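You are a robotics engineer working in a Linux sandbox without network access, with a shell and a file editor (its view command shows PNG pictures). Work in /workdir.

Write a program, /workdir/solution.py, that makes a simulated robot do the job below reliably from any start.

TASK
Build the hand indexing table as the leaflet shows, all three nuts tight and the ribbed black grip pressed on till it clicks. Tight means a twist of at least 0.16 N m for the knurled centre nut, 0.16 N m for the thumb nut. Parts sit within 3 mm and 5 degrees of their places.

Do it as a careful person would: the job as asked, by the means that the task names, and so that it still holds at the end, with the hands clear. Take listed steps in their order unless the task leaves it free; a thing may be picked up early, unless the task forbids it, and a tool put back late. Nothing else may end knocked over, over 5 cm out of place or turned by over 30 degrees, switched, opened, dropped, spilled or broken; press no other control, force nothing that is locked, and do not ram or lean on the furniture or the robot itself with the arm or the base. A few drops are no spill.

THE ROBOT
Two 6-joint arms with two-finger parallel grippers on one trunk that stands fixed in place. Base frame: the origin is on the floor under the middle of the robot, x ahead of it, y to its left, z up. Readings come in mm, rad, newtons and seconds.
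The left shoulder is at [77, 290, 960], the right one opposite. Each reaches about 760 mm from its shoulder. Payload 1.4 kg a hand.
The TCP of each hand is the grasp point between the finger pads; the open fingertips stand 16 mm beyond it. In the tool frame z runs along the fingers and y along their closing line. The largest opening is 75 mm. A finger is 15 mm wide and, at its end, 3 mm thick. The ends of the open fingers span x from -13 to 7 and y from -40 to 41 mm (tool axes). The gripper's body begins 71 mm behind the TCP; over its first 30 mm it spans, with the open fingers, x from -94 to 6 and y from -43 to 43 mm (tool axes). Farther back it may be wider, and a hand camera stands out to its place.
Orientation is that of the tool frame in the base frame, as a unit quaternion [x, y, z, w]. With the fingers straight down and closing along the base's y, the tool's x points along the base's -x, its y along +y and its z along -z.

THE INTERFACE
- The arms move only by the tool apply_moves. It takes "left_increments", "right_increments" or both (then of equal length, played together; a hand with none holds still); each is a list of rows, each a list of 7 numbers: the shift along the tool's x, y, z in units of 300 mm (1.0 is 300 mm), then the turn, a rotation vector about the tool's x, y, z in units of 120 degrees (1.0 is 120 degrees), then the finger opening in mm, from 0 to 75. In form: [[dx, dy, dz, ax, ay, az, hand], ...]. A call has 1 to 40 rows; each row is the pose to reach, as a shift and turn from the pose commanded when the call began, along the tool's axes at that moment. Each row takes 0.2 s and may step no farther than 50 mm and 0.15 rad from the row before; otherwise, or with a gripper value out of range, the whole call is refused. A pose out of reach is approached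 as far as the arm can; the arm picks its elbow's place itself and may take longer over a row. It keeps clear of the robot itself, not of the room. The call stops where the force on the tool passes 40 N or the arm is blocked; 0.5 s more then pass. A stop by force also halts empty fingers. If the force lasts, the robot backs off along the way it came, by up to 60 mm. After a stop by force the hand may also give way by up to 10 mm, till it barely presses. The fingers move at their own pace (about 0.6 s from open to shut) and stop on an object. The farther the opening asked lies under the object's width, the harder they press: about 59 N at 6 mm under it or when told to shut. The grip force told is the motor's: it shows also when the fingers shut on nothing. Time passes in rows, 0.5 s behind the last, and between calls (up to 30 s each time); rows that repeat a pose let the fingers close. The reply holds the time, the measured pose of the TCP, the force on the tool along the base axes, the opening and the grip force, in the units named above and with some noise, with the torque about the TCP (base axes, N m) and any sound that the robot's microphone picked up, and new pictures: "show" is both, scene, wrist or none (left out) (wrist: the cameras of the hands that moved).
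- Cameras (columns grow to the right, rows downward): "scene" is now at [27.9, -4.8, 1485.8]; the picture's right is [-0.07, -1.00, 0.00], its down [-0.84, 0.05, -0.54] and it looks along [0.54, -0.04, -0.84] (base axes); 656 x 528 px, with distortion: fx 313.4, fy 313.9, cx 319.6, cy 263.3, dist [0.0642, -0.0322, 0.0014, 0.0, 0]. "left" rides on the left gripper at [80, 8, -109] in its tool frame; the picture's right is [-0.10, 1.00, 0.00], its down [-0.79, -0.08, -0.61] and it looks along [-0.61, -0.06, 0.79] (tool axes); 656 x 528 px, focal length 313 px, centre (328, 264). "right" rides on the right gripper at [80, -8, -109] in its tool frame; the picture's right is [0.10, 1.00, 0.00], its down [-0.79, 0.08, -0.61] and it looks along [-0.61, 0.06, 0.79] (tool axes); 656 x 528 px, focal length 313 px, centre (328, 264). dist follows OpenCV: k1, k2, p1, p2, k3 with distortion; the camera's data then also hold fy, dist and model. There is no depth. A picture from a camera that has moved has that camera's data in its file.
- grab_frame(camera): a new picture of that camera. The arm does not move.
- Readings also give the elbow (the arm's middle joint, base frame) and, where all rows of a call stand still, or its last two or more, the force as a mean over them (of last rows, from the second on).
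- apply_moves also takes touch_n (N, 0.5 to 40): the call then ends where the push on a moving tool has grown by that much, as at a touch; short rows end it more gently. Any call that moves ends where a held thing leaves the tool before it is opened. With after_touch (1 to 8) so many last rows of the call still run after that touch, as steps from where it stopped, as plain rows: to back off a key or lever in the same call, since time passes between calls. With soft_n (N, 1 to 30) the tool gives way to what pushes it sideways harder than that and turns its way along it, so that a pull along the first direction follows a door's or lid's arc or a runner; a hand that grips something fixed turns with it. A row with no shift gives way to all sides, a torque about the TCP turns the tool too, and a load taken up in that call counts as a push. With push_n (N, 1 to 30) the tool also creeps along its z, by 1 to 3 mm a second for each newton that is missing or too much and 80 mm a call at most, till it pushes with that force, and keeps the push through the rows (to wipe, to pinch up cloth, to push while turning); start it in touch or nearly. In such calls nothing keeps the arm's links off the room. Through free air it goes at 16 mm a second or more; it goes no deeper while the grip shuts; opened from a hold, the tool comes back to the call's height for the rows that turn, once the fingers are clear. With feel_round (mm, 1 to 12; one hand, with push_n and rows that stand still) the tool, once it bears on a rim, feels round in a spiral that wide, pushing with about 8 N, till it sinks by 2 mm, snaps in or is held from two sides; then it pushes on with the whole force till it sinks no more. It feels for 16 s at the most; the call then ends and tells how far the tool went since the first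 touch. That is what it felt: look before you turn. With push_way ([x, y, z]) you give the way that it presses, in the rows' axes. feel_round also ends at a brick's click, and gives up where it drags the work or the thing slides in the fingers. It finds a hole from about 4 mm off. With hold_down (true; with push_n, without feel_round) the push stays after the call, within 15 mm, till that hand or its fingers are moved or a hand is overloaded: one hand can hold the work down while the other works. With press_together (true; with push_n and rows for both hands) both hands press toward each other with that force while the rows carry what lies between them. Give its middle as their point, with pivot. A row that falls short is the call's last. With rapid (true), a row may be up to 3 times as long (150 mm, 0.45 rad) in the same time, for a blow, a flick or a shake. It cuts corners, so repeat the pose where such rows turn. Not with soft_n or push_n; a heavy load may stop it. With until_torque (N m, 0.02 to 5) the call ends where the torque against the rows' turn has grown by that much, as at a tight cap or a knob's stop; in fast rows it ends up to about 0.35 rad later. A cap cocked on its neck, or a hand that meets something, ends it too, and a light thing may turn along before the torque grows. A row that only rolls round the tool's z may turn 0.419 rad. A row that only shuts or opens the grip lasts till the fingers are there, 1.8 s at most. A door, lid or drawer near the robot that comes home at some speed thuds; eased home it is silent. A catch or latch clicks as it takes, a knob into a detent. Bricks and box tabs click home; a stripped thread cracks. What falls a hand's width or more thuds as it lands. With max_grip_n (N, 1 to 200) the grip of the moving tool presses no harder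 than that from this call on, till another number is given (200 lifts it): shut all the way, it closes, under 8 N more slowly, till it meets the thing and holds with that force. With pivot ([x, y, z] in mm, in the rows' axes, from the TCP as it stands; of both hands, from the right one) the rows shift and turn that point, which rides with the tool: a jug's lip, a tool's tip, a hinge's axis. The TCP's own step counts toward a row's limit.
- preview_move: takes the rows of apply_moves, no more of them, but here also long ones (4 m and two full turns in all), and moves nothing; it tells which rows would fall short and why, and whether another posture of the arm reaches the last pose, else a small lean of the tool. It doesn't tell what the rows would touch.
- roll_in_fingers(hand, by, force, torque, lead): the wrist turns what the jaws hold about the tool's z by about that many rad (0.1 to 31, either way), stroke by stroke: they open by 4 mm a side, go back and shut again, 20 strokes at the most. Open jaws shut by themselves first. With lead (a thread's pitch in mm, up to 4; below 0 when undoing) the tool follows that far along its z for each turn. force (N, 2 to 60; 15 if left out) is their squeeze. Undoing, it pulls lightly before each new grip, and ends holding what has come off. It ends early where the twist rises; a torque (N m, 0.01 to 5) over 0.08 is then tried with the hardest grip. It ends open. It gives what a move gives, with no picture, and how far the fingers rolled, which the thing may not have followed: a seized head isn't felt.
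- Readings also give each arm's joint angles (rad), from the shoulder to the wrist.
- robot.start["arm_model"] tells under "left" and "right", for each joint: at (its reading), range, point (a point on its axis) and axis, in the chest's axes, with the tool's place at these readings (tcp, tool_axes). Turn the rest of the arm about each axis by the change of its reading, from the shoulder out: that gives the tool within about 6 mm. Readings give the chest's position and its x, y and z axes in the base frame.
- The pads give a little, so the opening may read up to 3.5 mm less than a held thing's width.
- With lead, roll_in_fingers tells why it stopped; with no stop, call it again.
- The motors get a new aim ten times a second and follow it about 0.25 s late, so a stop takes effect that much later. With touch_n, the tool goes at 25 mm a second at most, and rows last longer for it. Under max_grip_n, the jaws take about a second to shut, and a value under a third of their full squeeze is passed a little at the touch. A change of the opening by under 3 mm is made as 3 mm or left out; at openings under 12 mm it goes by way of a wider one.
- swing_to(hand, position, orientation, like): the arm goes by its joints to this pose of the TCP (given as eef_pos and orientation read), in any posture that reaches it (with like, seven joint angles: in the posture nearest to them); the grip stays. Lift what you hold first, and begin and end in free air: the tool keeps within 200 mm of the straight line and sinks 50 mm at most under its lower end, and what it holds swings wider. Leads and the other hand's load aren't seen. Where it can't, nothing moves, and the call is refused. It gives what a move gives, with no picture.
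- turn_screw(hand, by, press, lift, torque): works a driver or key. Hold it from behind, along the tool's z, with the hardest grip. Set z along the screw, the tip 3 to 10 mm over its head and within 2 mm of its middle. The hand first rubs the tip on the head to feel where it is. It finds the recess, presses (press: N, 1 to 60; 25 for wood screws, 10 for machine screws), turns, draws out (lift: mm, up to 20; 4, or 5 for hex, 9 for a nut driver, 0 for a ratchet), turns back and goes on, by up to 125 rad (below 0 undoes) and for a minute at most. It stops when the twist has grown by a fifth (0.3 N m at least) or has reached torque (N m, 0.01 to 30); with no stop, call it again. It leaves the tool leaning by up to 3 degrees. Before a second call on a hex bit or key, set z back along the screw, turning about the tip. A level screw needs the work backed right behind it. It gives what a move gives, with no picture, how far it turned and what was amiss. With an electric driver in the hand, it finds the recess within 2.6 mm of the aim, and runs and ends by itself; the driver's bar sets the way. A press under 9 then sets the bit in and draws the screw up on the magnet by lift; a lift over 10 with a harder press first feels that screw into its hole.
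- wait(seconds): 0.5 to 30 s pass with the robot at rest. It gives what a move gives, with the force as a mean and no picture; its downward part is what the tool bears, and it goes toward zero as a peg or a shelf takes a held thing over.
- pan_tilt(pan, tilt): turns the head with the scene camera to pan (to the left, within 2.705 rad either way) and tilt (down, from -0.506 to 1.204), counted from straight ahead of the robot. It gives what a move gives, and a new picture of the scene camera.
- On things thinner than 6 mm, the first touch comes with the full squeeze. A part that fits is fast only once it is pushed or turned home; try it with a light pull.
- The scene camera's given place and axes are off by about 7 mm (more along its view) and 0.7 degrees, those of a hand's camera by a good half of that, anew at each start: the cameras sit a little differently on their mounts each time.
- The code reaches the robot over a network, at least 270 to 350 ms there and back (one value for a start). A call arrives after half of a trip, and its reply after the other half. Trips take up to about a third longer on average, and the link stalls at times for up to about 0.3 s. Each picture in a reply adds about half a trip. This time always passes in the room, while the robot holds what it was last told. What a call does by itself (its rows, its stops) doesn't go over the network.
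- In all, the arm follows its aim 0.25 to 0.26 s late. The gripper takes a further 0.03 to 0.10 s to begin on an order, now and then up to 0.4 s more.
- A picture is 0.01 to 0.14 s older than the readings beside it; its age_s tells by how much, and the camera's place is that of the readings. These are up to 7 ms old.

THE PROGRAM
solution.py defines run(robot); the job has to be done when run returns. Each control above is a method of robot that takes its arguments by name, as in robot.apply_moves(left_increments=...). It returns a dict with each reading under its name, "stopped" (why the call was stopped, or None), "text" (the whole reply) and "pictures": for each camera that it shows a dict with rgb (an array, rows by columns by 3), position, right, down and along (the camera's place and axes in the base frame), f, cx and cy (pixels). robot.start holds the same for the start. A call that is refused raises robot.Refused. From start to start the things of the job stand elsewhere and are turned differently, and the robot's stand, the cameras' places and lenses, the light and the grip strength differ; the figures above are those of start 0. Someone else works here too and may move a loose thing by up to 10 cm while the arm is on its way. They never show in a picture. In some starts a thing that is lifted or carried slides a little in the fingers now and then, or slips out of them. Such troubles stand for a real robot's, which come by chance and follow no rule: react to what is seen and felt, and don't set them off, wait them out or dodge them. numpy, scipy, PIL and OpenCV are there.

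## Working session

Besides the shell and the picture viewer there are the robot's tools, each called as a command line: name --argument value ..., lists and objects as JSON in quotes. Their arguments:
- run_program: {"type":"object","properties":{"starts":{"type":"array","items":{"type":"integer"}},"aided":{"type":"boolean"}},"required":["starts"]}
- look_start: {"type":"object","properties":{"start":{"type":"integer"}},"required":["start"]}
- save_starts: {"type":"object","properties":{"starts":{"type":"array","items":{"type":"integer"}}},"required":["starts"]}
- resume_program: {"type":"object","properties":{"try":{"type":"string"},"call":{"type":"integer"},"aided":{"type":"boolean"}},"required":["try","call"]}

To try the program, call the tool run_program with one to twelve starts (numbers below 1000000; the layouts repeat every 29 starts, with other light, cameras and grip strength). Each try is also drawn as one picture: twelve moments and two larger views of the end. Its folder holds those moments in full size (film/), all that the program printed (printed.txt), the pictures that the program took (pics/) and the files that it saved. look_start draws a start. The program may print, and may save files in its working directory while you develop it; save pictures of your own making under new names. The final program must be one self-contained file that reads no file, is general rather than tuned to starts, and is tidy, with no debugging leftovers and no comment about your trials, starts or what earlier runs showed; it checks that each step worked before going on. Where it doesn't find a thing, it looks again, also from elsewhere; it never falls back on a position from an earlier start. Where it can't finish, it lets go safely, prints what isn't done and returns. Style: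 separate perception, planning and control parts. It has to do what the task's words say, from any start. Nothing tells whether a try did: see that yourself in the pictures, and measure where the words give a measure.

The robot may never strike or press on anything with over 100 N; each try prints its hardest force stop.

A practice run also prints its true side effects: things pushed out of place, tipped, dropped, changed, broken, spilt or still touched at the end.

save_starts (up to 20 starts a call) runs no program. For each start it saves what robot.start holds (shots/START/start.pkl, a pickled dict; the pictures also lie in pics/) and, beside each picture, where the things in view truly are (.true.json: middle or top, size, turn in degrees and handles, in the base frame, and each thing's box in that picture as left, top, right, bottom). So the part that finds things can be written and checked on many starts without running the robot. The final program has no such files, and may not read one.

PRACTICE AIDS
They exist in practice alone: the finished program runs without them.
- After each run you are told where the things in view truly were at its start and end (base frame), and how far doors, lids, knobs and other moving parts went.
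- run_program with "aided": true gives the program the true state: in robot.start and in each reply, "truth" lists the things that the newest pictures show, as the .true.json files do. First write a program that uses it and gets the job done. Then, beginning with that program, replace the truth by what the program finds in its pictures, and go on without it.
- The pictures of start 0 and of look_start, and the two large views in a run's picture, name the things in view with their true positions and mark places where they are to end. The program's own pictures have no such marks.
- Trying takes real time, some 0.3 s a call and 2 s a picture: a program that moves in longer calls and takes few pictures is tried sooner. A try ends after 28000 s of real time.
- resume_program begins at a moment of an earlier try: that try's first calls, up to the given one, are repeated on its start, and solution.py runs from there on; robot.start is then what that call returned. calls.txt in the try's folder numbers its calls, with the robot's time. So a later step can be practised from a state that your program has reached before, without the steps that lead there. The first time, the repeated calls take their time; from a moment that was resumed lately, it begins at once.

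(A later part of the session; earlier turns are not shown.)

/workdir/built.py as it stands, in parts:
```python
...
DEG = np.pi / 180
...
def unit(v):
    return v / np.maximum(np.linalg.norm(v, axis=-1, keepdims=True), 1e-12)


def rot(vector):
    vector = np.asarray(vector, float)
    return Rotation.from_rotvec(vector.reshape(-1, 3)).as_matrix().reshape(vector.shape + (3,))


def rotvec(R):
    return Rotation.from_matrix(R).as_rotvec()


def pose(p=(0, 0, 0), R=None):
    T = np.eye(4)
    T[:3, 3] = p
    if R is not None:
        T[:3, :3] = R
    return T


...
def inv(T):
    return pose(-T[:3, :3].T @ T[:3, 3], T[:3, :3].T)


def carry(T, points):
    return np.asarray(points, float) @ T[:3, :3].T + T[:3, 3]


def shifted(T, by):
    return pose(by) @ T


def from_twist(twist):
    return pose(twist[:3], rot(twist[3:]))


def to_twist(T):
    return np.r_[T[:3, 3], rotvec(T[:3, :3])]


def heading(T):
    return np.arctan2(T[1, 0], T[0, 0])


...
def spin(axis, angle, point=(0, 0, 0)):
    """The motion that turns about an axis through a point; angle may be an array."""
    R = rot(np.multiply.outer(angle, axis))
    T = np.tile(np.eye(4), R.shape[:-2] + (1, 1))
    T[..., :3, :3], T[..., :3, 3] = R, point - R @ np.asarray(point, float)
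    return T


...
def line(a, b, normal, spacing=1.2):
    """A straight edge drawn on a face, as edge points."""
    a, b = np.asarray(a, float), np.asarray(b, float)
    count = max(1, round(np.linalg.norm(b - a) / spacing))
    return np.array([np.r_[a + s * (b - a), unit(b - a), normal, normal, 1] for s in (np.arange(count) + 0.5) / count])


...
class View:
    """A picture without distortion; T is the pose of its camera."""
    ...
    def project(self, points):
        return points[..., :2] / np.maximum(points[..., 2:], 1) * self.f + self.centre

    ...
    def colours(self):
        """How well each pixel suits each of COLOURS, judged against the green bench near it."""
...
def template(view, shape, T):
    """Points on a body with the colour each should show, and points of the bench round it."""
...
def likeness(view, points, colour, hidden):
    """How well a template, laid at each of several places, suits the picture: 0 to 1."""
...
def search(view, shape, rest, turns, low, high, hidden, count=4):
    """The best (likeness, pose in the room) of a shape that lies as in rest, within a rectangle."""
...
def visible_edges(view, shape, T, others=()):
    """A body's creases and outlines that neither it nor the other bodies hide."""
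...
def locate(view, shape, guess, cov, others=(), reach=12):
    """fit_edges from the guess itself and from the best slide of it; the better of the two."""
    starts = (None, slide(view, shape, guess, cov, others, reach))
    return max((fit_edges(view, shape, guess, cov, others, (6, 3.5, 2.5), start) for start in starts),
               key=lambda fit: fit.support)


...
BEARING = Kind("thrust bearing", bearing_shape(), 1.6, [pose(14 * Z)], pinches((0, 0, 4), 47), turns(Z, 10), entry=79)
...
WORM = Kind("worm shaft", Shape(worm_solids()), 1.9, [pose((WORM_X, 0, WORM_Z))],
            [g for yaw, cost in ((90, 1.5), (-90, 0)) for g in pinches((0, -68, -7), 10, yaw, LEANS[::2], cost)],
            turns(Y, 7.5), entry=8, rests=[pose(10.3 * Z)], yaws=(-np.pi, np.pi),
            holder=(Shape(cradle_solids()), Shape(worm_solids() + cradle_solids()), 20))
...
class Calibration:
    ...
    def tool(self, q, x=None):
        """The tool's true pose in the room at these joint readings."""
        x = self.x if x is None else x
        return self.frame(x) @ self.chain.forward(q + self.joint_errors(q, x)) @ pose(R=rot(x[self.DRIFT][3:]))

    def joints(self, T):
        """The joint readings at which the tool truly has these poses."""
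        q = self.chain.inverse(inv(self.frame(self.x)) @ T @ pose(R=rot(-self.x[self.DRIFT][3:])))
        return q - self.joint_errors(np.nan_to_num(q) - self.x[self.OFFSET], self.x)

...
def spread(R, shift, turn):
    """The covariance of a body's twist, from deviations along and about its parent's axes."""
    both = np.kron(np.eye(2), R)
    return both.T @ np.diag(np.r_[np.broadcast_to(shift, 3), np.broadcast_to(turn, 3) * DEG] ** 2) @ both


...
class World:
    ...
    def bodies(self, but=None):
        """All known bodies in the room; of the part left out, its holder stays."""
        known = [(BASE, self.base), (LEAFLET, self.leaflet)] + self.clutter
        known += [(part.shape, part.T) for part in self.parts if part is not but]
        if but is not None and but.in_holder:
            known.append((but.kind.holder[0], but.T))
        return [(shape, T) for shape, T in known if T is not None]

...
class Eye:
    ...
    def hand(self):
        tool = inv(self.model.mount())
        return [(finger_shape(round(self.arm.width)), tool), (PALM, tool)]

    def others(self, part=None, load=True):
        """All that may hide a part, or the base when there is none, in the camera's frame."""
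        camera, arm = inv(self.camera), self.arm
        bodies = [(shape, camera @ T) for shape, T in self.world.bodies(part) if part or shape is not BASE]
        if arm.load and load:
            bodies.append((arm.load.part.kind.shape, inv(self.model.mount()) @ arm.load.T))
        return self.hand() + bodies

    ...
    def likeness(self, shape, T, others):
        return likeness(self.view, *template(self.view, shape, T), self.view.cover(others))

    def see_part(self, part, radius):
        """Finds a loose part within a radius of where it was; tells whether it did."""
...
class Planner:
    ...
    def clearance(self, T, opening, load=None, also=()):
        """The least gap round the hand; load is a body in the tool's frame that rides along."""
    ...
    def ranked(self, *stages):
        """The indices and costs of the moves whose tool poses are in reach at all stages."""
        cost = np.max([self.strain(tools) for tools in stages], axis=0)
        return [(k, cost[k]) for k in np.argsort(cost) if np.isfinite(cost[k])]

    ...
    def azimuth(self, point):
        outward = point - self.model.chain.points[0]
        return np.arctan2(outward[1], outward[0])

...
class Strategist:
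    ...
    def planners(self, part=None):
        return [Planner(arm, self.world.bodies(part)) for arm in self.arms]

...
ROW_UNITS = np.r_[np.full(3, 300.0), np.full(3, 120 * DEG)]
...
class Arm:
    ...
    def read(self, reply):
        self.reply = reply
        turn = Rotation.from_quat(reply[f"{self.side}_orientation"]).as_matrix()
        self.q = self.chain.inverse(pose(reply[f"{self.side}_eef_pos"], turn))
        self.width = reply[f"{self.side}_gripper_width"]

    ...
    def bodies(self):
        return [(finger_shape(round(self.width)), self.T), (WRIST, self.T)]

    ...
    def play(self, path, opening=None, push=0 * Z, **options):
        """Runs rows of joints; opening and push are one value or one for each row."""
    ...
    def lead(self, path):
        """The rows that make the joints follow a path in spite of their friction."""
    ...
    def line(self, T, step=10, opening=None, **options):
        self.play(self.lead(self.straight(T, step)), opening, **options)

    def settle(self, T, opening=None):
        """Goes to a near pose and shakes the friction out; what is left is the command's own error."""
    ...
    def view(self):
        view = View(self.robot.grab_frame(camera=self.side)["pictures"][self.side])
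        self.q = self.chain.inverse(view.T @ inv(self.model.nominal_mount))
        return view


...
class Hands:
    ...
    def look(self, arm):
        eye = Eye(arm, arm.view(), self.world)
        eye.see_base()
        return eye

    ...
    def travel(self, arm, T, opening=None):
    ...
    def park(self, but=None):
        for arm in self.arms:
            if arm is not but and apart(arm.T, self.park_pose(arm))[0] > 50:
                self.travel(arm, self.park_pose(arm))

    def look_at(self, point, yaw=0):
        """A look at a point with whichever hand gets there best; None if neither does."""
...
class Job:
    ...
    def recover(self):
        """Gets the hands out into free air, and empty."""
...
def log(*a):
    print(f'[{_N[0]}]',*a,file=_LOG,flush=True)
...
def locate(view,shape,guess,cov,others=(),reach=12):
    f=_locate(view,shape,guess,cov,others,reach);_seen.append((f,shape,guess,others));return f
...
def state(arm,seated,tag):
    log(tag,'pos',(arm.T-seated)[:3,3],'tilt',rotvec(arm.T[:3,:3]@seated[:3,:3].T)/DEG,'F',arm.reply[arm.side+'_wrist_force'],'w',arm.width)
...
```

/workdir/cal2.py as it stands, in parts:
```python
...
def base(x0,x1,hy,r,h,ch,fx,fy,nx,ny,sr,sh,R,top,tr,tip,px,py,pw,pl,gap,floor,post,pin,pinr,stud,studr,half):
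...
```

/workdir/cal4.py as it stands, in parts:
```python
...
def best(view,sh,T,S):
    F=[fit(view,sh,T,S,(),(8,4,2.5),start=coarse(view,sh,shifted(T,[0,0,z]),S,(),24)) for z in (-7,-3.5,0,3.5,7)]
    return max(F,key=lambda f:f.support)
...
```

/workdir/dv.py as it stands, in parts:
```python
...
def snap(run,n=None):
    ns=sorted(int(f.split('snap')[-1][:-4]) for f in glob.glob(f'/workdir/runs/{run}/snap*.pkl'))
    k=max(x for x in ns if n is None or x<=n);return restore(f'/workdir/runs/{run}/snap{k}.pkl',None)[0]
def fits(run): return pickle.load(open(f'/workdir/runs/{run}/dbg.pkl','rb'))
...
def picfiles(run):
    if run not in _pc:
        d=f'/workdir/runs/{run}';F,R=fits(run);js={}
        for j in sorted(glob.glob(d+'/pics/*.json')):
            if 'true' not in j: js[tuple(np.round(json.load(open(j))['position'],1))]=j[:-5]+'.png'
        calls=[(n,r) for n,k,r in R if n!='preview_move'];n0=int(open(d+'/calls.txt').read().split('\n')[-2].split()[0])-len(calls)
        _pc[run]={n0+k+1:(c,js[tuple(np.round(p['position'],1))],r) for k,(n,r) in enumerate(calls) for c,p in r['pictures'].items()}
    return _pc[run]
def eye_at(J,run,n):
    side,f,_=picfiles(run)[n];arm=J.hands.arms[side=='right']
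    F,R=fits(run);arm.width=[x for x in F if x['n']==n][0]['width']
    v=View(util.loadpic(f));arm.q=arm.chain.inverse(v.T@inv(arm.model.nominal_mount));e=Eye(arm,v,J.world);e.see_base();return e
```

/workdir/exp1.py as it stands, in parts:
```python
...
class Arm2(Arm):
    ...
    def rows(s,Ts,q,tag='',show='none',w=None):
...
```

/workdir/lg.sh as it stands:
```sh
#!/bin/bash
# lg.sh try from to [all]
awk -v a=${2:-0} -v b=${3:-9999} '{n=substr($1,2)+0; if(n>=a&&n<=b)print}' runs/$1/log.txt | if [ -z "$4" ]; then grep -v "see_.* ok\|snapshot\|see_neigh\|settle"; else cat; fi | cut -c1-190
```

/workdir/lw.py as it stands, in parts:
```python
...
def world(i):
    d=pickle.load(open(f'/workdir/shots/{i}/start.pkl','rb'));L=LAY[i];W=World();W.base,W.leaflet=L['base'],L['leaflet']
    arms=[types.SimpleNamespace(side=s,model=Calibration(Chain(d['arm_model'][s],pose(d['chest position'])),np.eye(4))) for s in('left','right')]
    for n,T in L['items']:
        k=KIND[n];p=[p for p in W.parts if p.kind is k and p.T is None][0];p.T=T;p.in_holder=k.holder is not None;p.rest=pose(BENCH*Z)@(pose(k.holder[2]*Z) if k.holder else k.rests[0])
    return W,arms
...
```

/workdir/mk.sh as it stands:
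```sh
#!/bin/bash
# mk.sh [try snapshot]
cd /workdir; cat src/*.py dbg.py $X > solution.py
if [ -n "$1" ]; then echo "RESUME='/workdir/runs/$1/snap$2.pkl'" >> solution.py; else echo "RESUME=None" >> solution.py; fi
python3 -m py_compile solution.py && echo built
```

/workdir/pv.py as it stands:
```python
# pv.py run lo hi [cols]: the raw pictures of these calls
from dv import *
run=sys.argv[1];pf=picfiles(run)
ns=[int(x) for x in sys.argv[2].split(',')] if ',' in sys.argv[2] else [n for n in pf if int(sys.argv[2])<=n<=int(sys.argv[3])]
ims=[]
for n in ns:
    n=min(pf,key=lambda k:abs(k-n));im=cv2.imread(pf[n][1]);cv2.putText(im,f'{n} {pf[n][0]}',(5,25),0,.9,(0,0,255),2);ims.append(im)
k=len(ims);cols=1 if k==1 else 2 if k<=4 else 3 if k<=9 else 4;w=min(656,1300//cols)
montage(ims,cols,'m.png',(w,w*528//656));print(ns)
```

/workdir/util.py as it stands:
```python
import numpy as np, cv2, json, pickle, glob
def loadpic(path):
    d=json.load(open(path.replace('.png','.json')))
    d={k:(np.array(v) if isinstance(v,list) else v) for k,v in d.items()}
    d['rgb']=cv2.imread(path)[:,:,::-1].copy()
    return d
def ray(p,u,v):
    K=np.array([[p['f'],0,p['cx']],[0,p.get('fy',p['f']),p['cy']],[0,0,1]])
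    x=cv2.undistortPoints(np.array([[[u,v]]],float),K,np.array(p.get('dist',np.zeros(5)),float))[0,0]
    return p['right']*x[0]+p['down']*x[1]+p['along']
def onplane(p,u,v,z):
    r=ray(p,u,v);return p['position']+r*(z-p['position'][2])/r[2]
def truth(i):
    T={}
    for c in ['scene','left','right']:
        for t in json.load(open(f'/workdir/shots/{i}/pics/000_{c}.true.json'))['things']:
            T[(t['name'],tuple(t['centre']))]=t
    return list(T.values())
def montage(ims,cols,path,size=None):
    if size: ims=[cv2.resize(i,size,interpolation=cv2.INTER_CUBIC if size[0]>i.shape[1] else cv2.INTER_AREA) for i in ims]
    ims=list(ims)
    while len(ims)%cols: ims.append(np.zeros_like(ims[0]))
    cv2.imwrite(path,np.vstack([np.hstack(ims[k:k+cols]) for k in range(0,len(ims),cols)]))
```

```bash
cd /workdir; export OMP_NUM_THREADS=1 OPENBLAS_NUM_THREADS=1; cat > x9.py <<'E'

def tips(P,point):
    Rs=np.array([rot(Z*P.azimuth(point))@rot(-Y*l*DEG)@rot(X*s*DEG)@rot(Z*r*DEG)@np.diag([-1.,1,-1]) for l in range(-20,66,5) for s in(-25,0,25) for r in range(-105,106,15)])
    tip=np.c_[-0.25-6.25*np.tanh(6*Rs[:,2,0]),-2.8*np.tanh(6*Rs[:,2,1]),np.full(len(Rs),15.5)]
    return np.array([pose(point-R@t,R) for R,t in zip(Rs,tip)])
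def drag(J,part,at,by,N):
    H=J.hands;eye=H.look_at(part.T[:3,3]) if np.linalg.norm(part.T[:2,3])<700 else None
    if eye: eye.see_part(part,30)
    point=carry(part.T,at);best=None
    by=by(part.T) if callable(by) else np.array(by,float)
    for P in H.strategist.planners(part):
        tools=tips(P,point)
        opts=sorted((c+2*(np.arccos(min(1,-tools[k,2,2]))/0.7)**2,k) for k,c in P.ranked(tools,shifted(tools,by),shifted(tools,25*Z)))
        for c,k in opts:
            if all(P.clearance(shifted(tools[k],by*s),0)>5 for s in(0,.5,1)):
                if not best or c<best[0]: best=(c,P.arm,tools[k])
                break
    c,arm,T=best;hold=inv(part.T)@T
    log('DRAG',part.kind.name,arm.side,'lean',np.arccos(-T[2,2])/DEG,'q',arm.model.joints(T)/DEG,'from',part.T[:3,3],heading(part.T)/DEG,'by',by)
    H.park(but=arm);H.travel(arm,shifted(T,-60*T[:3,2]+10*Z),75)
    before=part.T
    if H.look(arm).see_part(part,30): T=shifted(T,carry(part.T,at)-point)
    arm.settle(shifted(T,14*Z-8*T[:3,2]),0);H.look(arm)
    arm.line(shifted(T,5*Z),4);arm.line(shifted(T,-1*Z),2)
    arm.play(np.array([arm.model.joints(T)]*3),push=-N*Z);state(arm,T,'pressed');H.look(arm)
    path=arm.model.joints(np.array([shifted(T,by*s) for s in np.linspace(0,1,int(np.linalg.norm(by)/3))]))
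    for half in np.array_split(path,2):
        arm.play(arm.lead(half),push=-N*Z+0.4*N*unit(by));state(arm,arm.model.tool(half[-1]),'dragged');H.look(arm)
    moved=(arm.T-T)[:3,3]*[1,1,0];arm.play(np.array([arm.q]*2));arm.line(shifted(arm.T,15*Z),4);arm.line(shifted(arm.T,-50*T[:3,2]+10*Z),opening=75)
    start=part.T;part.T=shifted(part.T,moved/2);ok=H.look(arm).see_part(part,70)
    log('RESULT',ok,'finger',moved,'part',(part.T-start)[:3,3],(heading(part.T)-heading(start))/DEG);print(part.kind.name,ok,moved,(part.T-start)[:3,3])
def _fit(J,kind):
    if kind is not BEARING: return
    near=lambda x,y:min(J.world.parts,key=lambda p:np.linalg.norm(p.T[:2,3]-[x,y]))
    toward=lambda T:-T[:3,0]*np.sign(T[0,0])*70
    for p,at,by,N in((near(761,-100),(0,0,15.4),toward,1.5),(near(535,2),(0,0,15.4),lambda T:T[:3,1]*np.sign(-T[1,1])*40,1.5),(near(400,-177),(0,0,10),(-30,40,0),1.5),(near(443,162),(0,0,14),(-20,-45,0),1.5),(near(372,303),(-16,0,17),(-50,0,0),4)):
        try: drag(J,p,at,by,N)
        except Trouble as t: print(t);J.recover()
Job.fit=_fit
E
ls runs/027_start12/snap* | head -3; X=x9.py ./mk.sh 027_start12 25
```

```text
runs/027_start12/snap112.pkl
runs/027_start12/snap133.pkl
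runs/027_start12/snap166.pkl
built
```

```bash
cd /workdir; grep "snapshot ready" runs/027_start12/log.txt; ls runs/027_start12/snap*
```

```text
[25] snapshot ready
runs/027_start12/snap112.pkl
runs/027_start12/snap133.pkl
runs/027_start12/snap166.pkl
runs/027_start12/snap193.pkl
runs/027_start12/snap25.pkl
runs/027_start12/snap61.pkl
runs/027_start12/snap85.pkl
```

resume_program --try "027_start12" --call 25

```text
start 12: the program ran to its end; ended at 239 s after 80 calls; force stops 0; side effects: none; picture: runs/029_start12/film.png
truly, at the start (base frame, mm): thrust bearing middle [372.0, 303.0, 748.0], turned -79.0 degrees; worm wheel middle [382.0, 401.0, 755.0], turned 151.0 degrees; slotted face plate middle [572.0, 398.0, 753.0], turned 180.0 degrees; worm shaft middle [625.0, 6.0, 760.0], turned 18.0 degrees; half shell middle [385.0, 222.0, 748.0], turned -155.0 degrees; saddle clamp middle [761.0, -100.0, 748.0], turned 66.0 degrees; half shell middle [400.0, -177.0, 748.0], turned -91.0 degrees; saddle clamp middle [535.0, 2.0, 748.0], turned -41.0 degrees; thumb nut middle [443.0, 162.0, 747.0], turned 100.0 degrees; thumb nut middle [528.0, 63.0, 747.0], turned -60.0 degrees; knurled centre nut middle [579.0, 286.0, 747.0], turned -19.0 degrees; ribbed hand grip middle [458.0, -10.0, 764.0], turned -84.0 degrees; brown sample mailer left front ear middle [365.0, -463.0, 741.0], turned to -0.0 degrees (shut 90.0, open 0.0); brown sample mailer left wall top middle [450.0, -420.0, 741.0], turned to 0.0 degrees (shut 90.0, open 0.0); brown sample mailer left outer wall middle [450.0, -454.0, 741.0], turned to -0.0 degrees (shut 90.0, open 0.0); brown sample mailer front wall middle [363.0, -583.0, 741.0], turned to 0.0 degrees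 (shut 90.0, open 0.0)
truly, at the end (base frame, mm): thrust bearing middle [337.0, 303.0, 748.0], turned -79.0 degrees; worm wheel middle [382.0, 401.0, 755.0], turned 151.0 degrees; slotted face plate middle [572.0, 398.0, 753.0], turned 180.0 degrees; worm shaft middle [625.0, 6.0, 760.0], turned 18.0 degrees; half shell middle [385.0, 222.0, 748.0], turned -155.0 degrees; saddle clamp middle [761.0, -100.0, 748.0], turned 66.0 degrees; half shell middle [379.0, -145.0, 748.0], turned -95.0 degrees; saddle clamp middle [548.0, -11.0, 747.0], turned 139.0 degrees; thumb nut middle [441.0, 158.0, 747.0], turned 100.0 degrees; thumb nut middle [528.0, 63.0, 747.0], turned -60.0 degrees; knurled centre nut middle [579.0, 286.0, 747.0], turned -19.0 degrees; ribbed hand grip middle [458.0, -10.0, 764.0], turned -84.0 degrees; brown sample mailer left front ear middle [365.0, -463.0, 741.0], turned to -0.0 degrees (shut 90.0, open 0.0); brown sample mailer front wall middle [363.0, -583.0, 741.0], turned to 0.0 degrees (shut 90.0, open 0.0); brown sample mailer left outer wall middle [450.0, -454.0, 741.0], turned to -0.0 degrees (shut 90.0, open 0.0); brown sample mailer left wall top middle [450.0, -420.0, 741.0], turned to 0.0 degrees (shut 90.0, open 0.0)
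truly, parts that move: brown sample mailer left front ear turns from 90 (shut) to 0 (open) degrees: -0 at the start, -0 to -0 on the way, -0 at the end; brown sample mailer left wall top turns from 90 (shut) to 0 (open) degrees: 0 at the start, 0 to 0 on the way, 0 at the end; brown sample mailer left outer wall turns from 90 (shut) to 0 (open) degrees: -0 at the start, -0 to -0 on the way, -0 at the end; brown sample mailer front wall turns from 90 (shut) to 0 (open) degrees: 0 at the start, 0 to 0 on the way, 0 at the end; brown sample mailer left inner wall turns from 90 (shut) to 0 (open) degrees: 0 at the start, 0 to 0 on the way, 0 at the end
the right arm doesn't reach that far
saddle clamp True [ 25.95 -26.61  -0.  ] [ 14.42 -13.67   0.  ]
half shell True [-21.29  37.71   0.  ] [-21.65  32.81   0.  ]
thumb nut True [-22.57 -44.13  -0.  ] [-1.4  -4.43  0.  ]
thrust bearing True [-45.45  -1.41   0.  ] [-34.8    0.33   0.  ]
Not fitted: thrust bearing, worm wheel, half shell, half shell, worm shaft, saddle clamp, saddle clamp, thumb nut, thumb nut, hand grip, face plate, centre nut
```

```bash
cd /workdir; export OMP_NUM_THREADS=1 OPENBLAS_NUM_THREADS=1; grep "DRAG\|pressed\|dragged\|RESULT" runs/029_start12/log.txt | cut -c1-200; python3 pv.py 029_start12 26 80
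```

```text
[25] DRAG saddle clamp right lean 55.00000000000001 q [11.36 87.3  32.55  7.1  84.69 84.25] from [742.5 -82.5 740. ] 153.0 by [-62.37  31.78   0.  ]
[32] DRAG saddle clamp right lean 15.000000000000018 q [  36.23   64.12   57.05   45.93   89.8  -105.16] from [520.9   15.09 740.  ] 49.67649706187132 by [ 30.5  -25.88  -0.  ]
[40] pressed pos [1.09 0.78 1.38] tilt [ 0.36 -0.36 -0.07] F [-2.6, -1.1, 1.6] w 0.0
[42] dragged pos [0.98 1.92 2.39] tilt [ 0.36 -0.33  0.15] F [0.5, 0.9, 0.5] w 0.0
[44] dragged pos [-2.89 -2.67 -5.94] tilt [-0.65  0.71 -0.17] F [0.3, 1.1, 0.0] w 0.0
[49] RESULT True finger [ 25.95 -26.61  -0.  ] part [ 14.42 -13.67   0.  ] 1.0797109162309566
[51] DRAG half shell right lean 8.537736462515939e-07 q [19.55 45.35 93.04 44.01 89.42 -5.02] from [ 385.9  -164.69  740.  ] -0.7076822862400027 by [-30.  40.   0.]
[58] pressed pos [-0.09  0.19  7.4 ] tilt [-0.23  0.04  0.14] F [-0.5, -0.1, 5.5] w 0.0
[60] dragged pos [ 5.96 -3.39  7.35] tilt [-0.73 -1.19  0.09] F [1.8, -1.5, 3.1] w 0.0
[62] dragged pos [ 7.39 -1.1   7.28] tilt [-0.54 -1.36  0.1 ] F [1.6, -1.2, 3.5] w 0.0
[67] RESULT True finger [-21.29  37.71   0.  ] part [-21.65  32.81   0.  ] -3.305489587387032
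[70] DRAG thumb nut left lean 0.0 q [ 23.41  47.43  86.58  44.26  87.25 -40.52] from [427.72 174.93 740.  ] 1.5624008529201945 by [-20. -45.   0.]
[77] pressed pos [-0.1  -0.54 -0.27] tilt [-0.12 -0.2  -0.03] F [-1.4, -0.5, 2.2] w 0.0
[79] dragged pos [-2.2  -1.    0.08] tilt [-0.02  0.23 -0.05] F [-0.8, -0.8, -0.5] w 0.0
[81] dragged pos [-3.32 -1.87 -6.29] tilt [ 0.02  0.44 -0.05] F [-0.1, -0.4, -0.7] w 0.0
[86] RESULT True finger [-22.57 -44.13  -0.  ] part [-1.4  -4.43  0.  ] 1.562034523680825
[88] DRAG thrust bearing left lean 0.0 q [ -2.08  30.13 117.56  30.68  87.66   1.08] from [357.12 315.97 740.  ] 2.110662524860071 by [-50.   0.   0.]
[95] pressed pos [-2.55 -0.49  0.88] tilt [-0.05  0.74  0.21] F [-0.7, -0.6, 4.4] w 0.0
[97] dragged pos [ 3.85 -0.52  0.97] tilt [-0.1  -0.48 -0.19] F [2.3, 0.0, 6.0] w 0.0
[99] dragged pos [ 3.38 -1.12  1.  ] tilt [ 0.02 -0.48  0.03] F [2.5, 0.1, 5.1] w 0.0
[104] RESULT True finger [-45.45  -1.41   0.  ] part [-34.8    0.33   0.  ] -4.841468280191779
[27, 29, 32, 35, 37, 41, 43, 45, 49, 51, 53, 55, 59, 61, 63, 67, 70, 72, 74, 78, 80]
```

```bash
cd /workdir; export OMP_NUM_THREADS=1 OPENBLAS_NUM_THREADS=1; python3 - <<'E'
import glob,cv2
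from util import montage
fs=sorted(glob.glob('runs/029_start12/pics/*.png'));print([f.split('/')[-1] for f in fs])
E
```

```text
['038_right.png', '041_right.png', '045_left.png', '051_right.png', '053_right.png', '058_right.png', '061_right.png', '063_right.png', '068_right.png', '070_right.png', '073_right.png', '075_right.png', '080_right.png', '082_right.png', '085_right.png', '089_right.png', '093_left.png', '095_left.png', '098_left.png', '102_left.png', '104_left.png', '107_left.png', '111_left.png', '113_left.png', '116_left.png', '118_left.png', '123_left.png', '125_left.png', '127_left.png', '132_left.png']
```

```bash
cd /workdir; export OMP_NUM_THREADS=1 OPENBLAS_NUM_THREADS=1; ./lg.sh 028_start26 140 172 all | grep -v snapshot | head -24 | cut -c1-170; python3 - <<'E'
from dv import *
pf=picfiles('028_start26');print([n for n in pf if n>135])
E
python3 pv.py 028_start26 146 170
```

```text
[141] see_base right base ok sup [0.56] n 976 d [ 0.99 -0.48 -0.2   0.01 -0.   -0.05] cam moved [-0.84  0.38  0.16] 0.3s
[141] see_load right half shell ok sup [0.58 0.57] n 162 d [-1.23  0.04  1.33  0.5  -0.   -0.27] cam moved [0. 0. 0.] 0.1s
[141]    feed 3 depth 12.7 aside [0.5 0.  0. ] f 0.53 off 12.4
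[143] see_base right base ok sup [0.56] n 988 d [ 0.16  0.06  0.29  0.04  0.03 -0.04] cam moved [-0.17 -0.08 -0.27] 0.3s
[143] see_load right half shell ok sup [0.58 0.58] n 159 d [-1.01  0.1   1.2   0.75  0.04  0.08] cam moved [0. 0. 0.] 0.1s
[143]    feed 4 depth 12.6 aside [ 0.5 -0.3  0. ] f 0.53 off 12.3
[146] see_base right base ok sup [0.55] n 977 d [-1.52  1.24 -0.15 -0.06 -0.06  0.1 ] cam moved [ 1.41 -1.04  0.23] 0.2s
[146] see_load right half shell ok sup [0.62 0.57] n 81 d [ 0.56  0.37  0.38  0.43 -0.41  0.17] cam moved [0. 0. 0.] 0.1s
[146]    feed 0 depth -0.6 aside [-1.7 -0.3  0. ] f 0.63 off 0.4
[150] see_base right base ok sup [0.57] n 1229 d [-0.5   0.37  0.3  -0.01  0.05  0.07] cam moved [ 0.29 -0.2  -0.37] 0.3s
[150] see_seated right half shell ok sup [0.54 0.53 0.53 0.33 0.62] n 119 d [ 3.28  0.41 -2.18  0.8  -1.51  0.62] cam moved [0. 0. 0.] 0.3s
[150]    seat half shell 0.41215952245386556
[153] see_part left worm shaft+ ok sup [0.57 0.31] n 571 d [-3.1   4.23 -1.08  0.07 -0.09  2.52] cam moved [ 0.05 -0.22  0.46] 0.4s
[153] == worm shaft left final lean 45 t 356.4
[154]   settle l err [1.3 1.3 1.5] extra weight -0.49 w 30.0
[155] see_part left worm shaft+ ok sup [0.55 0.4 ] n 570 d [ 0.37 -0.04 -0.33 -0.1  -0.18  0.05] cam moved [ 0.02 -0.01  0.21] 0.3s
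[161] see_base left base ok sup [0.44] n 633 d [-2.45  5.32  0.44  0.42  0.39  0.26] cam moved [ 1.25 -3.72 -0.69] 0.1s
[161] see_load left worm shaft NO sup [0.08 0.11] n 286 d [ 1.7  -0.64 -1.57  2.64  0.25  2.96] cam moved [0. 0. 0.] 0.1s
[161] TROUBLE it isn't seen in the fingers
[162] TROUBLE there is no place to lay it down
[163] TROUBLE there is no place to lay it down
[164] TROUBLE there is no place to lay it down
[165] TROUBLE there is no place to lay it down
[166] TROUBLE there is no place to lay it down
[137, 139, 141, 143, 146, 150, 153, 155, 161]
[146, 150, 153, 155, 161]
```

View /workdir/m.png

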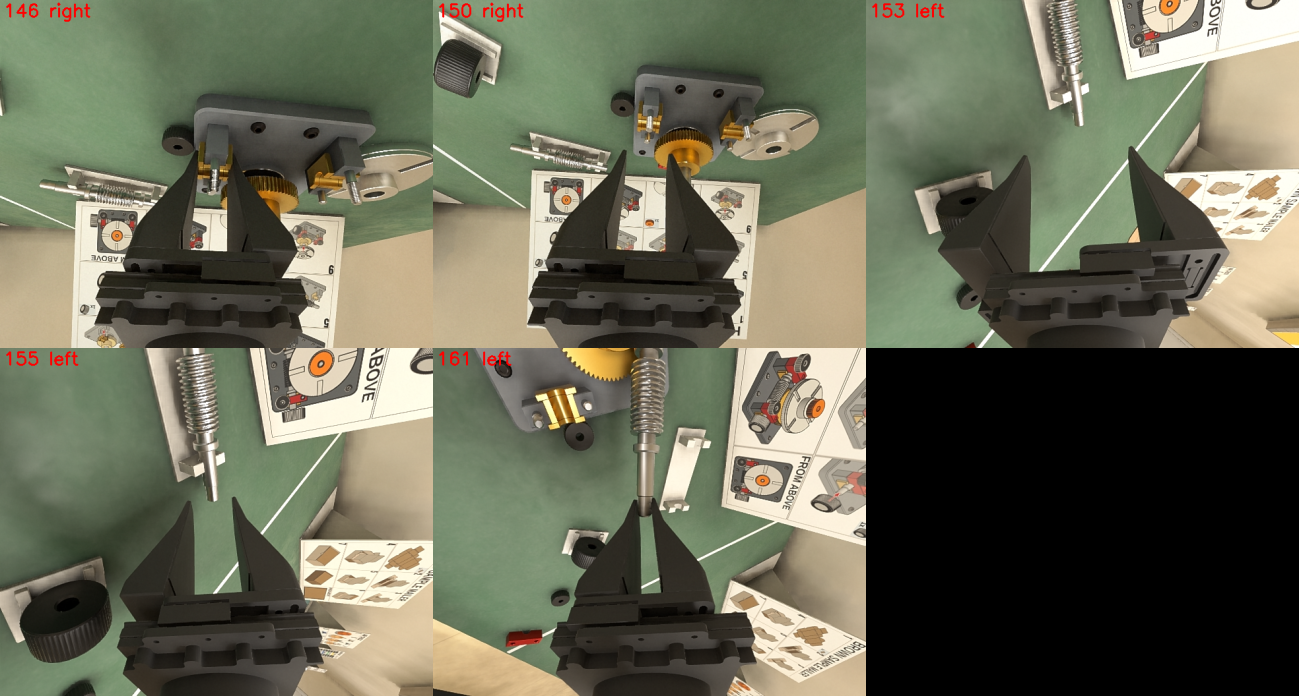

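```bash
cd /workdir; export OMP_NUM_THREADS=1 OPENBLAS_NUM_THREADS=1; cat > t14.py <<'E'
from dv import *
run='028_start26';F,R=fits(run);J=snap(run,150)
calls=[(n,k,r) for n,k,r in R if n!='preview_move']
arm=J.hands.arms[0];W=J.world;print('base',W.base[:3,3])
for i in range(154,164):
    n,k,r=calls[i-1]
    if n=='grab_frame': continue
    arm.read(r);rows=np.array(k['left_increments'])
    print(i,len(rows),(arm.T-W.base)[:3,3],r['left_eef_pos'],r['left_wrist_force'],r['left_wrist_torque'],r['left_gripper_width'],r['left_grasp_force'],rows[-1]*[300,300,300,120,120,120,1])
    if i==160:
        prev=calls[i-2][2];arm.read(prev);T0=arm.T
        for row in rows: T=T0@from_twist(row[:6]*ROW_UNITS);print('    ',(T-W.base)[:3,3],rotvec(T[:3,:3]@T0[:3,:3].T)/DEG)
e=eye_at(J,run,161);f=[f for f in F if f['n']==161 and f['what']=='see_load'][0]
held=f['mount']@f['T'];print(held, inv(W.base)@arm.T@held)
best=[]
for a in range(-40,41,8):
  for dx in(-8,0,8):
    T=inv(f['mount'])@pose([dx,0,0])@spin(Y,a*DEG,[0,0,10])@held
    ft=locate(e.view,WORM.shape,T,spread(held[:3,:3],[4,1,4],[3,6,3]),e.hand());best.append((round(ft.support,2),a,dx,to_twist(f['mount']@ft.T@inv(held))*[1,1,1,57,57,57]))
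print(*sorted(best,key=lambda b:-b[0])[:4],sep='\n')
E
python3 t14.py
```

```text
base [460.65 173.06 740.  ]
154 17 [  27.17 -209.49   46.89] [488.9, -33.8, 777.6] [0.3, -1.2, -0.7] [0.0, 0.02, 0.02] 30.0 0.1 [ 1.71  6.76 40.12 -0.34  1.42 -2.22 30.  ]
156 5 [  44.4  -217.56   24.54] [505.8, -42.1, 755.2] [-0.3, 0.2, 0.8] [-0.01, -0.02, 0.04] 30.0 0.1 [-1.39 -1.51 31.    0.64  0.05  0.19 30.  ]
157 1 [  44.39 -217.36   25.04] [505.8, -41.9, 755.7] [0.5, -1.2, 0.2] [-0.01, 0.01, 0.0] 30.0 0.1 [ 0.68  3.31 -3.72 -0.57  0.   -0.18 30.  ]
158 4 [  45.65 -218.45   26.56] [507.1, -43.0, 757.2] [-0.7, 0.0, 0.5] [0.08, 0.01, 0.09] 9.4 37.2 [-1.96 -2.88  1.36  0.47  0.03  0.01  0.  ]
159 5 [  43.53 -217.23   48.08] [505.0, -41.4, 778.9] [-1.0, -0.1, -2.5] [-0.14, 0.07, 0.0] 9.2 37.5 [  1.45  33.3  -25.11  -2.41   0.5    0.03   0.  ]
160 12 [-20.42 -99.01 108.56] [438.2, 79.3, 842.2] [1.8, -3.1, 3.0] [0.12, -0.24, -0.3] 10.1 42.0 [ 116.61  -94.92 -118.34   32.37    9.27  -14.99    0.  ]
     [  43.87 -219.38   56.56] [-0.1   0.14 -0.02]
     [  44.32 -217.87   79.7 ] [-0.1   0.13 -0.03]
     [  32.75 -193.48   86.07] [1.04 5.09 2.06]
     [  20.44 -168.17   94.55] [ 1.99 10.05  4.48]
     [   5.51 -142.95  103.7 ] [ 2.87 14.94  7.07]
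     [ -11.32 -118.75  113.31] [ 3.66 19.63  9.74]
     [-29.65 -95.74 123.38] [ 4.38 24.14 12.48]
     [-49.21 -73.93 133.95] [ 5.05 28.48 15.27]
     [-64.37 -58.63 133.09] [ 5.54 31.75 17.48]
     [-63.58 -61.04  97.36] [ 5.87 32.   17.43]
     [-64.92 -61.35  74.52] [ 5.92 31.99 17.35]
     [-65.66 -61.24  66.93] [ 5.93 31.99 17.32]
162 4 [-21.09 -99.39 106.57] [437.5, 78.9, 840.2] [2.5, -4.9, 2.3] [0.15, -0.25, -0.37] 10.1 41.8 [-0.61 -0.66 -0.12  0.13 -0.12  0.06  0.  ]
163 4 [-21.69 -99.94 104.33] [436.9, 78.3, 837.9] [3.3, -4.8, 2.8] [0.17, -0.23, -0.35] 10.1 42.2 [ 0.22 -0.67  1.77  0.2  -0.2   0.69  0.  ]
[[ 0.05  1.   -0.05 68.08]
 [ 0.7  -0.    0.71  0.1 ]
 [ 0.71 -0.07 -0.7  10.9 ]
 [ 0.    0.    0.    1.  ]] [[  0.93   0.03   0.36 -11.1 ]
 [ -0.03   1.     0.01 -37.39]
 [ -0.36  -0.02   0.93  93.31]
 [  0.     0.     0.     1.  ]]
(np.float64(0.19), -40, -8, array([ -5.64,   1.8 ,   0.2 ,  -0.61, -40.28,   1.38]))
(np.float64(0.19), -32, 0, array([ 12.83,   4.64,  -3.21,   0.37, -37.99,  -0.83]))
(np.float64(0.19), -32, 8, array([ 11.67,   4.45,  -3.13,  -0.26, -33.6 ,  -0.41]))
(np.float64(0.19), -24, 0, array([  9.45,   4.17,  -1.63,  -0.75, -27.01,   0.42]))
```

```bash
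cd /workdir; export OMP_NUM_THREADS=1 OPENBLAS_NUM_THREADS=1; ./lg.sh 027_start16 145 160 all | cut -c1-170; cat > t14.py <<'E'
from dv import *
ims=[]
for run,ns in(('027_start16',(146,148,150,152,160)),('027_start19',(387,))):
    pf=picfiles(run)
    for n in ns:
        im=cv2.imread(pf[n][1]);cv2.putText(im,f'{n}',(5,25),0,.9,(0,0,255),2);ims.append(im)
montage(ims,3,'m.png',(430,346))
J=snap('027_start19',386);e=eye_at(J,'027_start19',387);p=J.world.parts[-1];F,R=fits('027_start19');T=[f for f in F if f['n']==387 and f['what']=='see_part'][0]['T']
pts,col=template(e.view,p.shape,T);px=e.view.project(pts).round().astype(int);C=e.view.colours[px[:,1],px[:,0]]
print(C[col>0].mean(0),C[col==0].mean(0),e.view.rgb[px[:,1],px[:,0]][col>0].mean(0),e.view.rgb[px[:,1],px[:,0]][col==0].mean(0),e.likeness(p.shape,T,e.others(p)))
E
python3 t14.py
```

```text
[146] see_part right saddle clamp NO sup [0.11 0.26] n 210 d [-4.64  2.09  0.63 -0.16  0.04  3.27] cam moved [0. 0. 0.] 0.3s
[146] see_part right saddle clamp ok sup [0.11 0.77 0.18] n 235 d [-0.81  1.92  1.68 -0.23  0.68  2.78] cam moved [ 0.19  0.16 -0.9 ] 0.3s
[148] see_part right saddle clamp NO sup [0.1  0.12] n 235 d [-11.81   3.63   1.25   0.09   0.07  -0.6 ] cam moved [0. 0. 0.] 0.3s
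[148] see_part right saddle clamp ok sup [0.1  0.79] n 235 d [ 0.98 -0.24  1.68 -0.39  0.12 -6.04] cam moved [ 0.12 -0.01 -0.38] 0.3s
[150] see_part right saddle clamp ok sup [0.77 0.77] n 215 d [-0.5  -0.66  0.35 -0.29 -0.01 -0.06] cam moved [ 0.02 -0.01  0.13] 0.4s
[150] == saddle clamp right final lean 15 t 354.7
[151]   settle r err [ 0.3 -0.1 -1.9] extra weight 0.66 w 67.9
[152] see_part right saddle clamp ok sup [0.77 0.77] n 212 d [ 0.9  -1.58  0.76 -0.39  0.05  0.44] cam moved [ 0.09 -0.09 -0.1 ] 0.3s
[156] TROUBLE the fingers closed to 12.0 mm instead of 48
[160] see_base right base NO sup [0.34] n 19 d [-1.3  -0.12 -1.07 -0.1   0.04  0.07] cam moved [0. 0. 0.] 0.3s
[160] see_part right saddle clamp ok sup [0.79 0.78 0.09] n 215 d [-0.85  1.15 -0.28 -0.38  0.06 -0.25] cam moved [0.09 0.06 0.36] 0.5s
[160] == saddle clamp right final lean 20 t 373.3
[0.03 0.68 0.68 0.34 0.05 0.01 0.46 0.28] [0.64 0.18 0.22 0.16 0.12 0.   0.03 0.05] [208.98 190.98 143.24] [107.64 113.39  95.09] 0.17319090050187297
```

View /workdir/m.png

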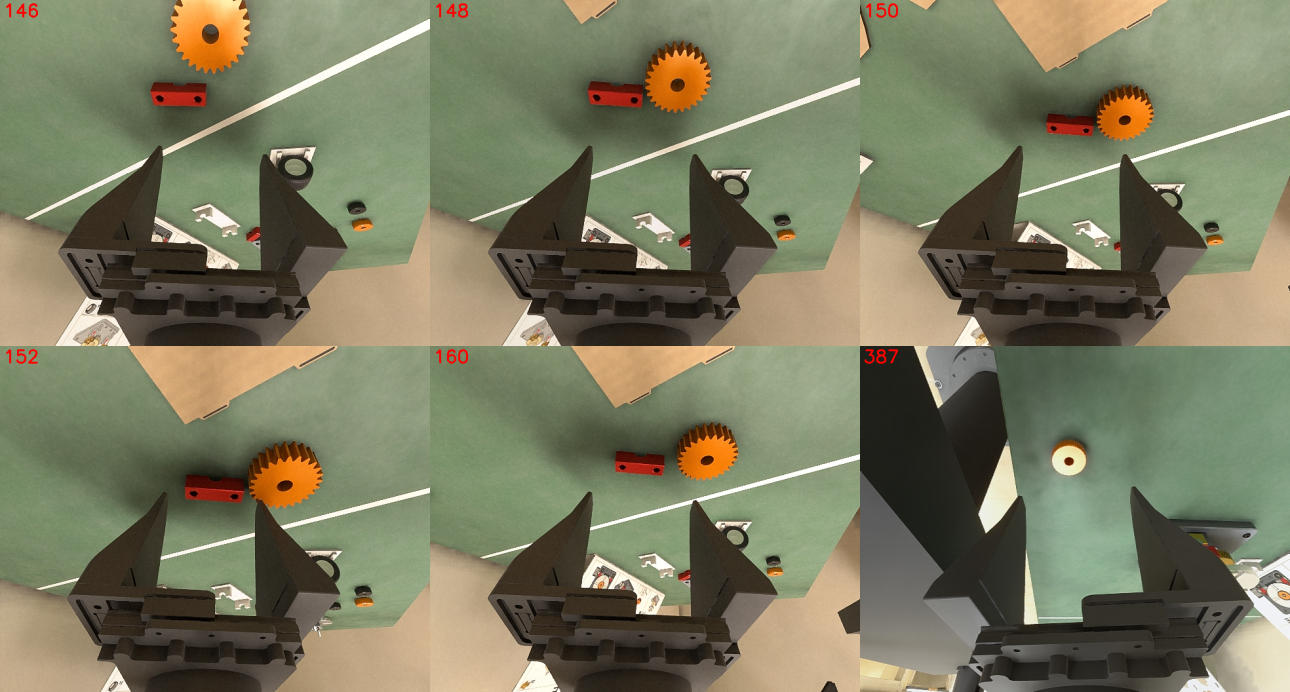

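```bash
cd /workdir; export OMP_NUM_THREADS=1 OPENBLAS_NUM_THREADS=1; grep -l "left the tool" runs/02[5-8]*/printed.txt; grep -h "slid\|seen in" runs/02[5-8]*/printed.txt | sort | uniq -c; cat > t14.py <<'E'
from dv import *
ims=[]
for run in('027_start18','028_start27','027_start20'):
    F,R=fits(run);calls=[(n,k,r) for n,k,r in R if n!='preview_move']
    i0=[i for i,(n,k,r) in enumerate(calls) if r['stopped']][0]+1 if run[-2:]!='20' else 34
    for i in range(i0-2,i0+2):
        n,k,r=calls[i-1];print(run,i,n,len(k.get('left_increments',[])),r['left_eef_pos'],r['left_wrist_force'],r['left_gripper_width'],r['left_grasp_force'],r.get('heard'),str(r['stopped'])[:20])
    pf=picfiles(run)
    for n in [max(k for k in pf if k<i0)]+[k for k in pf if k>=i0][:2]:
        im=cv2.imread(pf[n][1]);cv2.putText(im,f'{n}',(5,25),0,.9,(0,0,255),2);ims.append(im)
montage(ims,3,'m.png',(400,322))
E
python3 t14.py; grep -h "see_load" runs/02[5-8]*/log.txt | python3 -c "
import sys,re,numpy as np,collections
C=collections.Counter();N=collections.Counter()
for l in sys.stdin:
    m=re.search(r'see_load \w+ (.*?) (ok|NO) sup \[(.*?)\].* d \[(.*?)\]',l)
    if not m: continue
    s=[float(x) for x in m.group(3).split()];N[m.group(1)]+=1
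    if s[1]>s[0]+0.06: C[m.group(1)]+=1
print(C,N)"
```

```text
runs/025_start14/printed.txt
runs/025_start2/printed.txt
runs/027_start18/printed.txt
runs/028_start27/printed.txt
      1 thrust bearing: it has slid too far in the fingers
      1 worm shaft: it isn't seen in the fingers
027_start18 54 apply_moves 1 [339.9, 238.1, 771.0] [0.5, -0.8, -0.7] 54.9 0.1 None None
027_start18 55 apply_moves 4 [339.1, 238.1, 770.2] [-0.5, -1.3, 0.3] 34.6 41.7 None None
027_start18 56 apply_moves 5 [336.7, 239.2, 803.6] [2.2, 0.1, -0.6] 7.3 0.1 None stopped in row 5 (le
027_start18 57 apply_moves 4 [336.5, 239.0, 803.4] [-0.8, 0.4, -0.8] 0.0 0.1 None None
028_start27 52 apply_moves 5 [388.1, 260.2, 771.0] [0.4, -0.3, 0.7] 54.0 0.1 None None
028_start27 53 apply_moves 4 [389.1, 260.5, 771.3] [1.6, -0.3, 0.3] 35.5 43.4 None None
028_start27 54 apply_moves 5 [390.9, 261.0, 802.8] [0.1, 0.2, -0.7] 2.3 0.1 None stopped in row 5 (le
028_start27 55 apply_moves 4 [391.1, 260.7, 803.2] [0.5, 0.2, 0.3] 0.0 39.1 None None
027_start20 32 apply_moves 6 [364.6, 278.9, 786.1] [0.4, -0.1, -1.4] 47.0 39.7 None None
027_start20 33 apply_moves 20 [496.0, 72.5, 875.7] [0.0, -0.3, -1.1] 47.0 39.5 None None
Counter({'thrust bearing': 7, 'worm shaft': 3, 'thumb nut': 2, 'saddle clamp': 1}) Counter({'half shell': 279, 'saddle clamp': 148, 'thrust bearing': 136, 'thumb nut': 125, 'hand grip': 113, 'worm wheel': 87, 'worm shaft': 77, 'face plate': 48, 'centre nut': 44})Traceback (most recent call last):
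  File "/workdir/t14.py", line 7, in <module>
    n,k,r=calls[i-1];print(run,i,n,len(k.get('left_increments',[])),r['left_eef_pos'],r['left_wrist_force'],r['left_gripper_width'],r['left_grasp_force'],r.get('heard'),str(r['stopped'])[:20])
                                                                    ~^^^^^^^^^^^^^^^^
KeyError: 'left_eef_pos'
```

View /workdir/m.png

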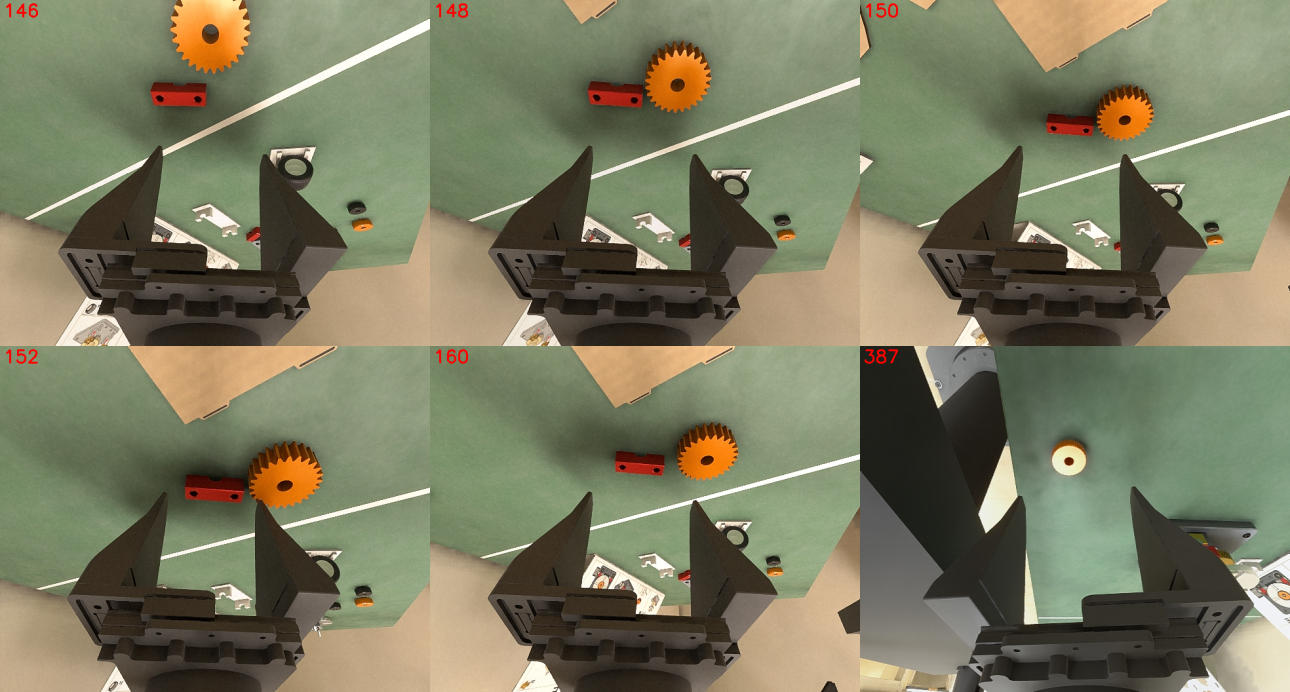

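```bash
cd /workdir; export OMP_NUM_THREADS=1 OPENBLAS_NUM_THREADS=1; cat > t14.py <<'E'
from dv import *
run='028_start22';J=snap(run,26);pf=picfiles(run);n=min(k for k in pf if pf[k][0]=='scene');v=View(util.loadpic(pf[n][1]));cam=inv(v.T)
k=2;im=cv2.resize(v.rgb[:,:,::-1],None,fx=k,fy=k,interpolation=cv2.INTER_CUBIC)
for s,T in J.world.bodies():
    for p in v.project(carry(cam@T,visible_edges(v,s,cam@T)[::2,:3])): cv2.circle(im,tuple(((p+.25)*k).round().astype(int).tolist()),1,(255,0,255),-1)
cv2.imwrite('m.png',im[130:700,200:1312])
E
python3 t14.py; grep -h "leaflet" shots/*/pics/*.true.json | python3 -c "
import sys,json
for l in sys.stdin:
    for t in json.loads(l)['things']:
        if 'leaflet' in t['name']: print(t['name'],t['centre'],t['size'],t['yaw'])" | sort | uniq | head -20
```

```text
hand table leaflet [667.0, 112.0, 873.0] [420.0, 193.0, 265.0] -92.0
hand table leaflet [727.0, 47.0, 873.0] [420.0, 193.0, 265.0] -95.0
```

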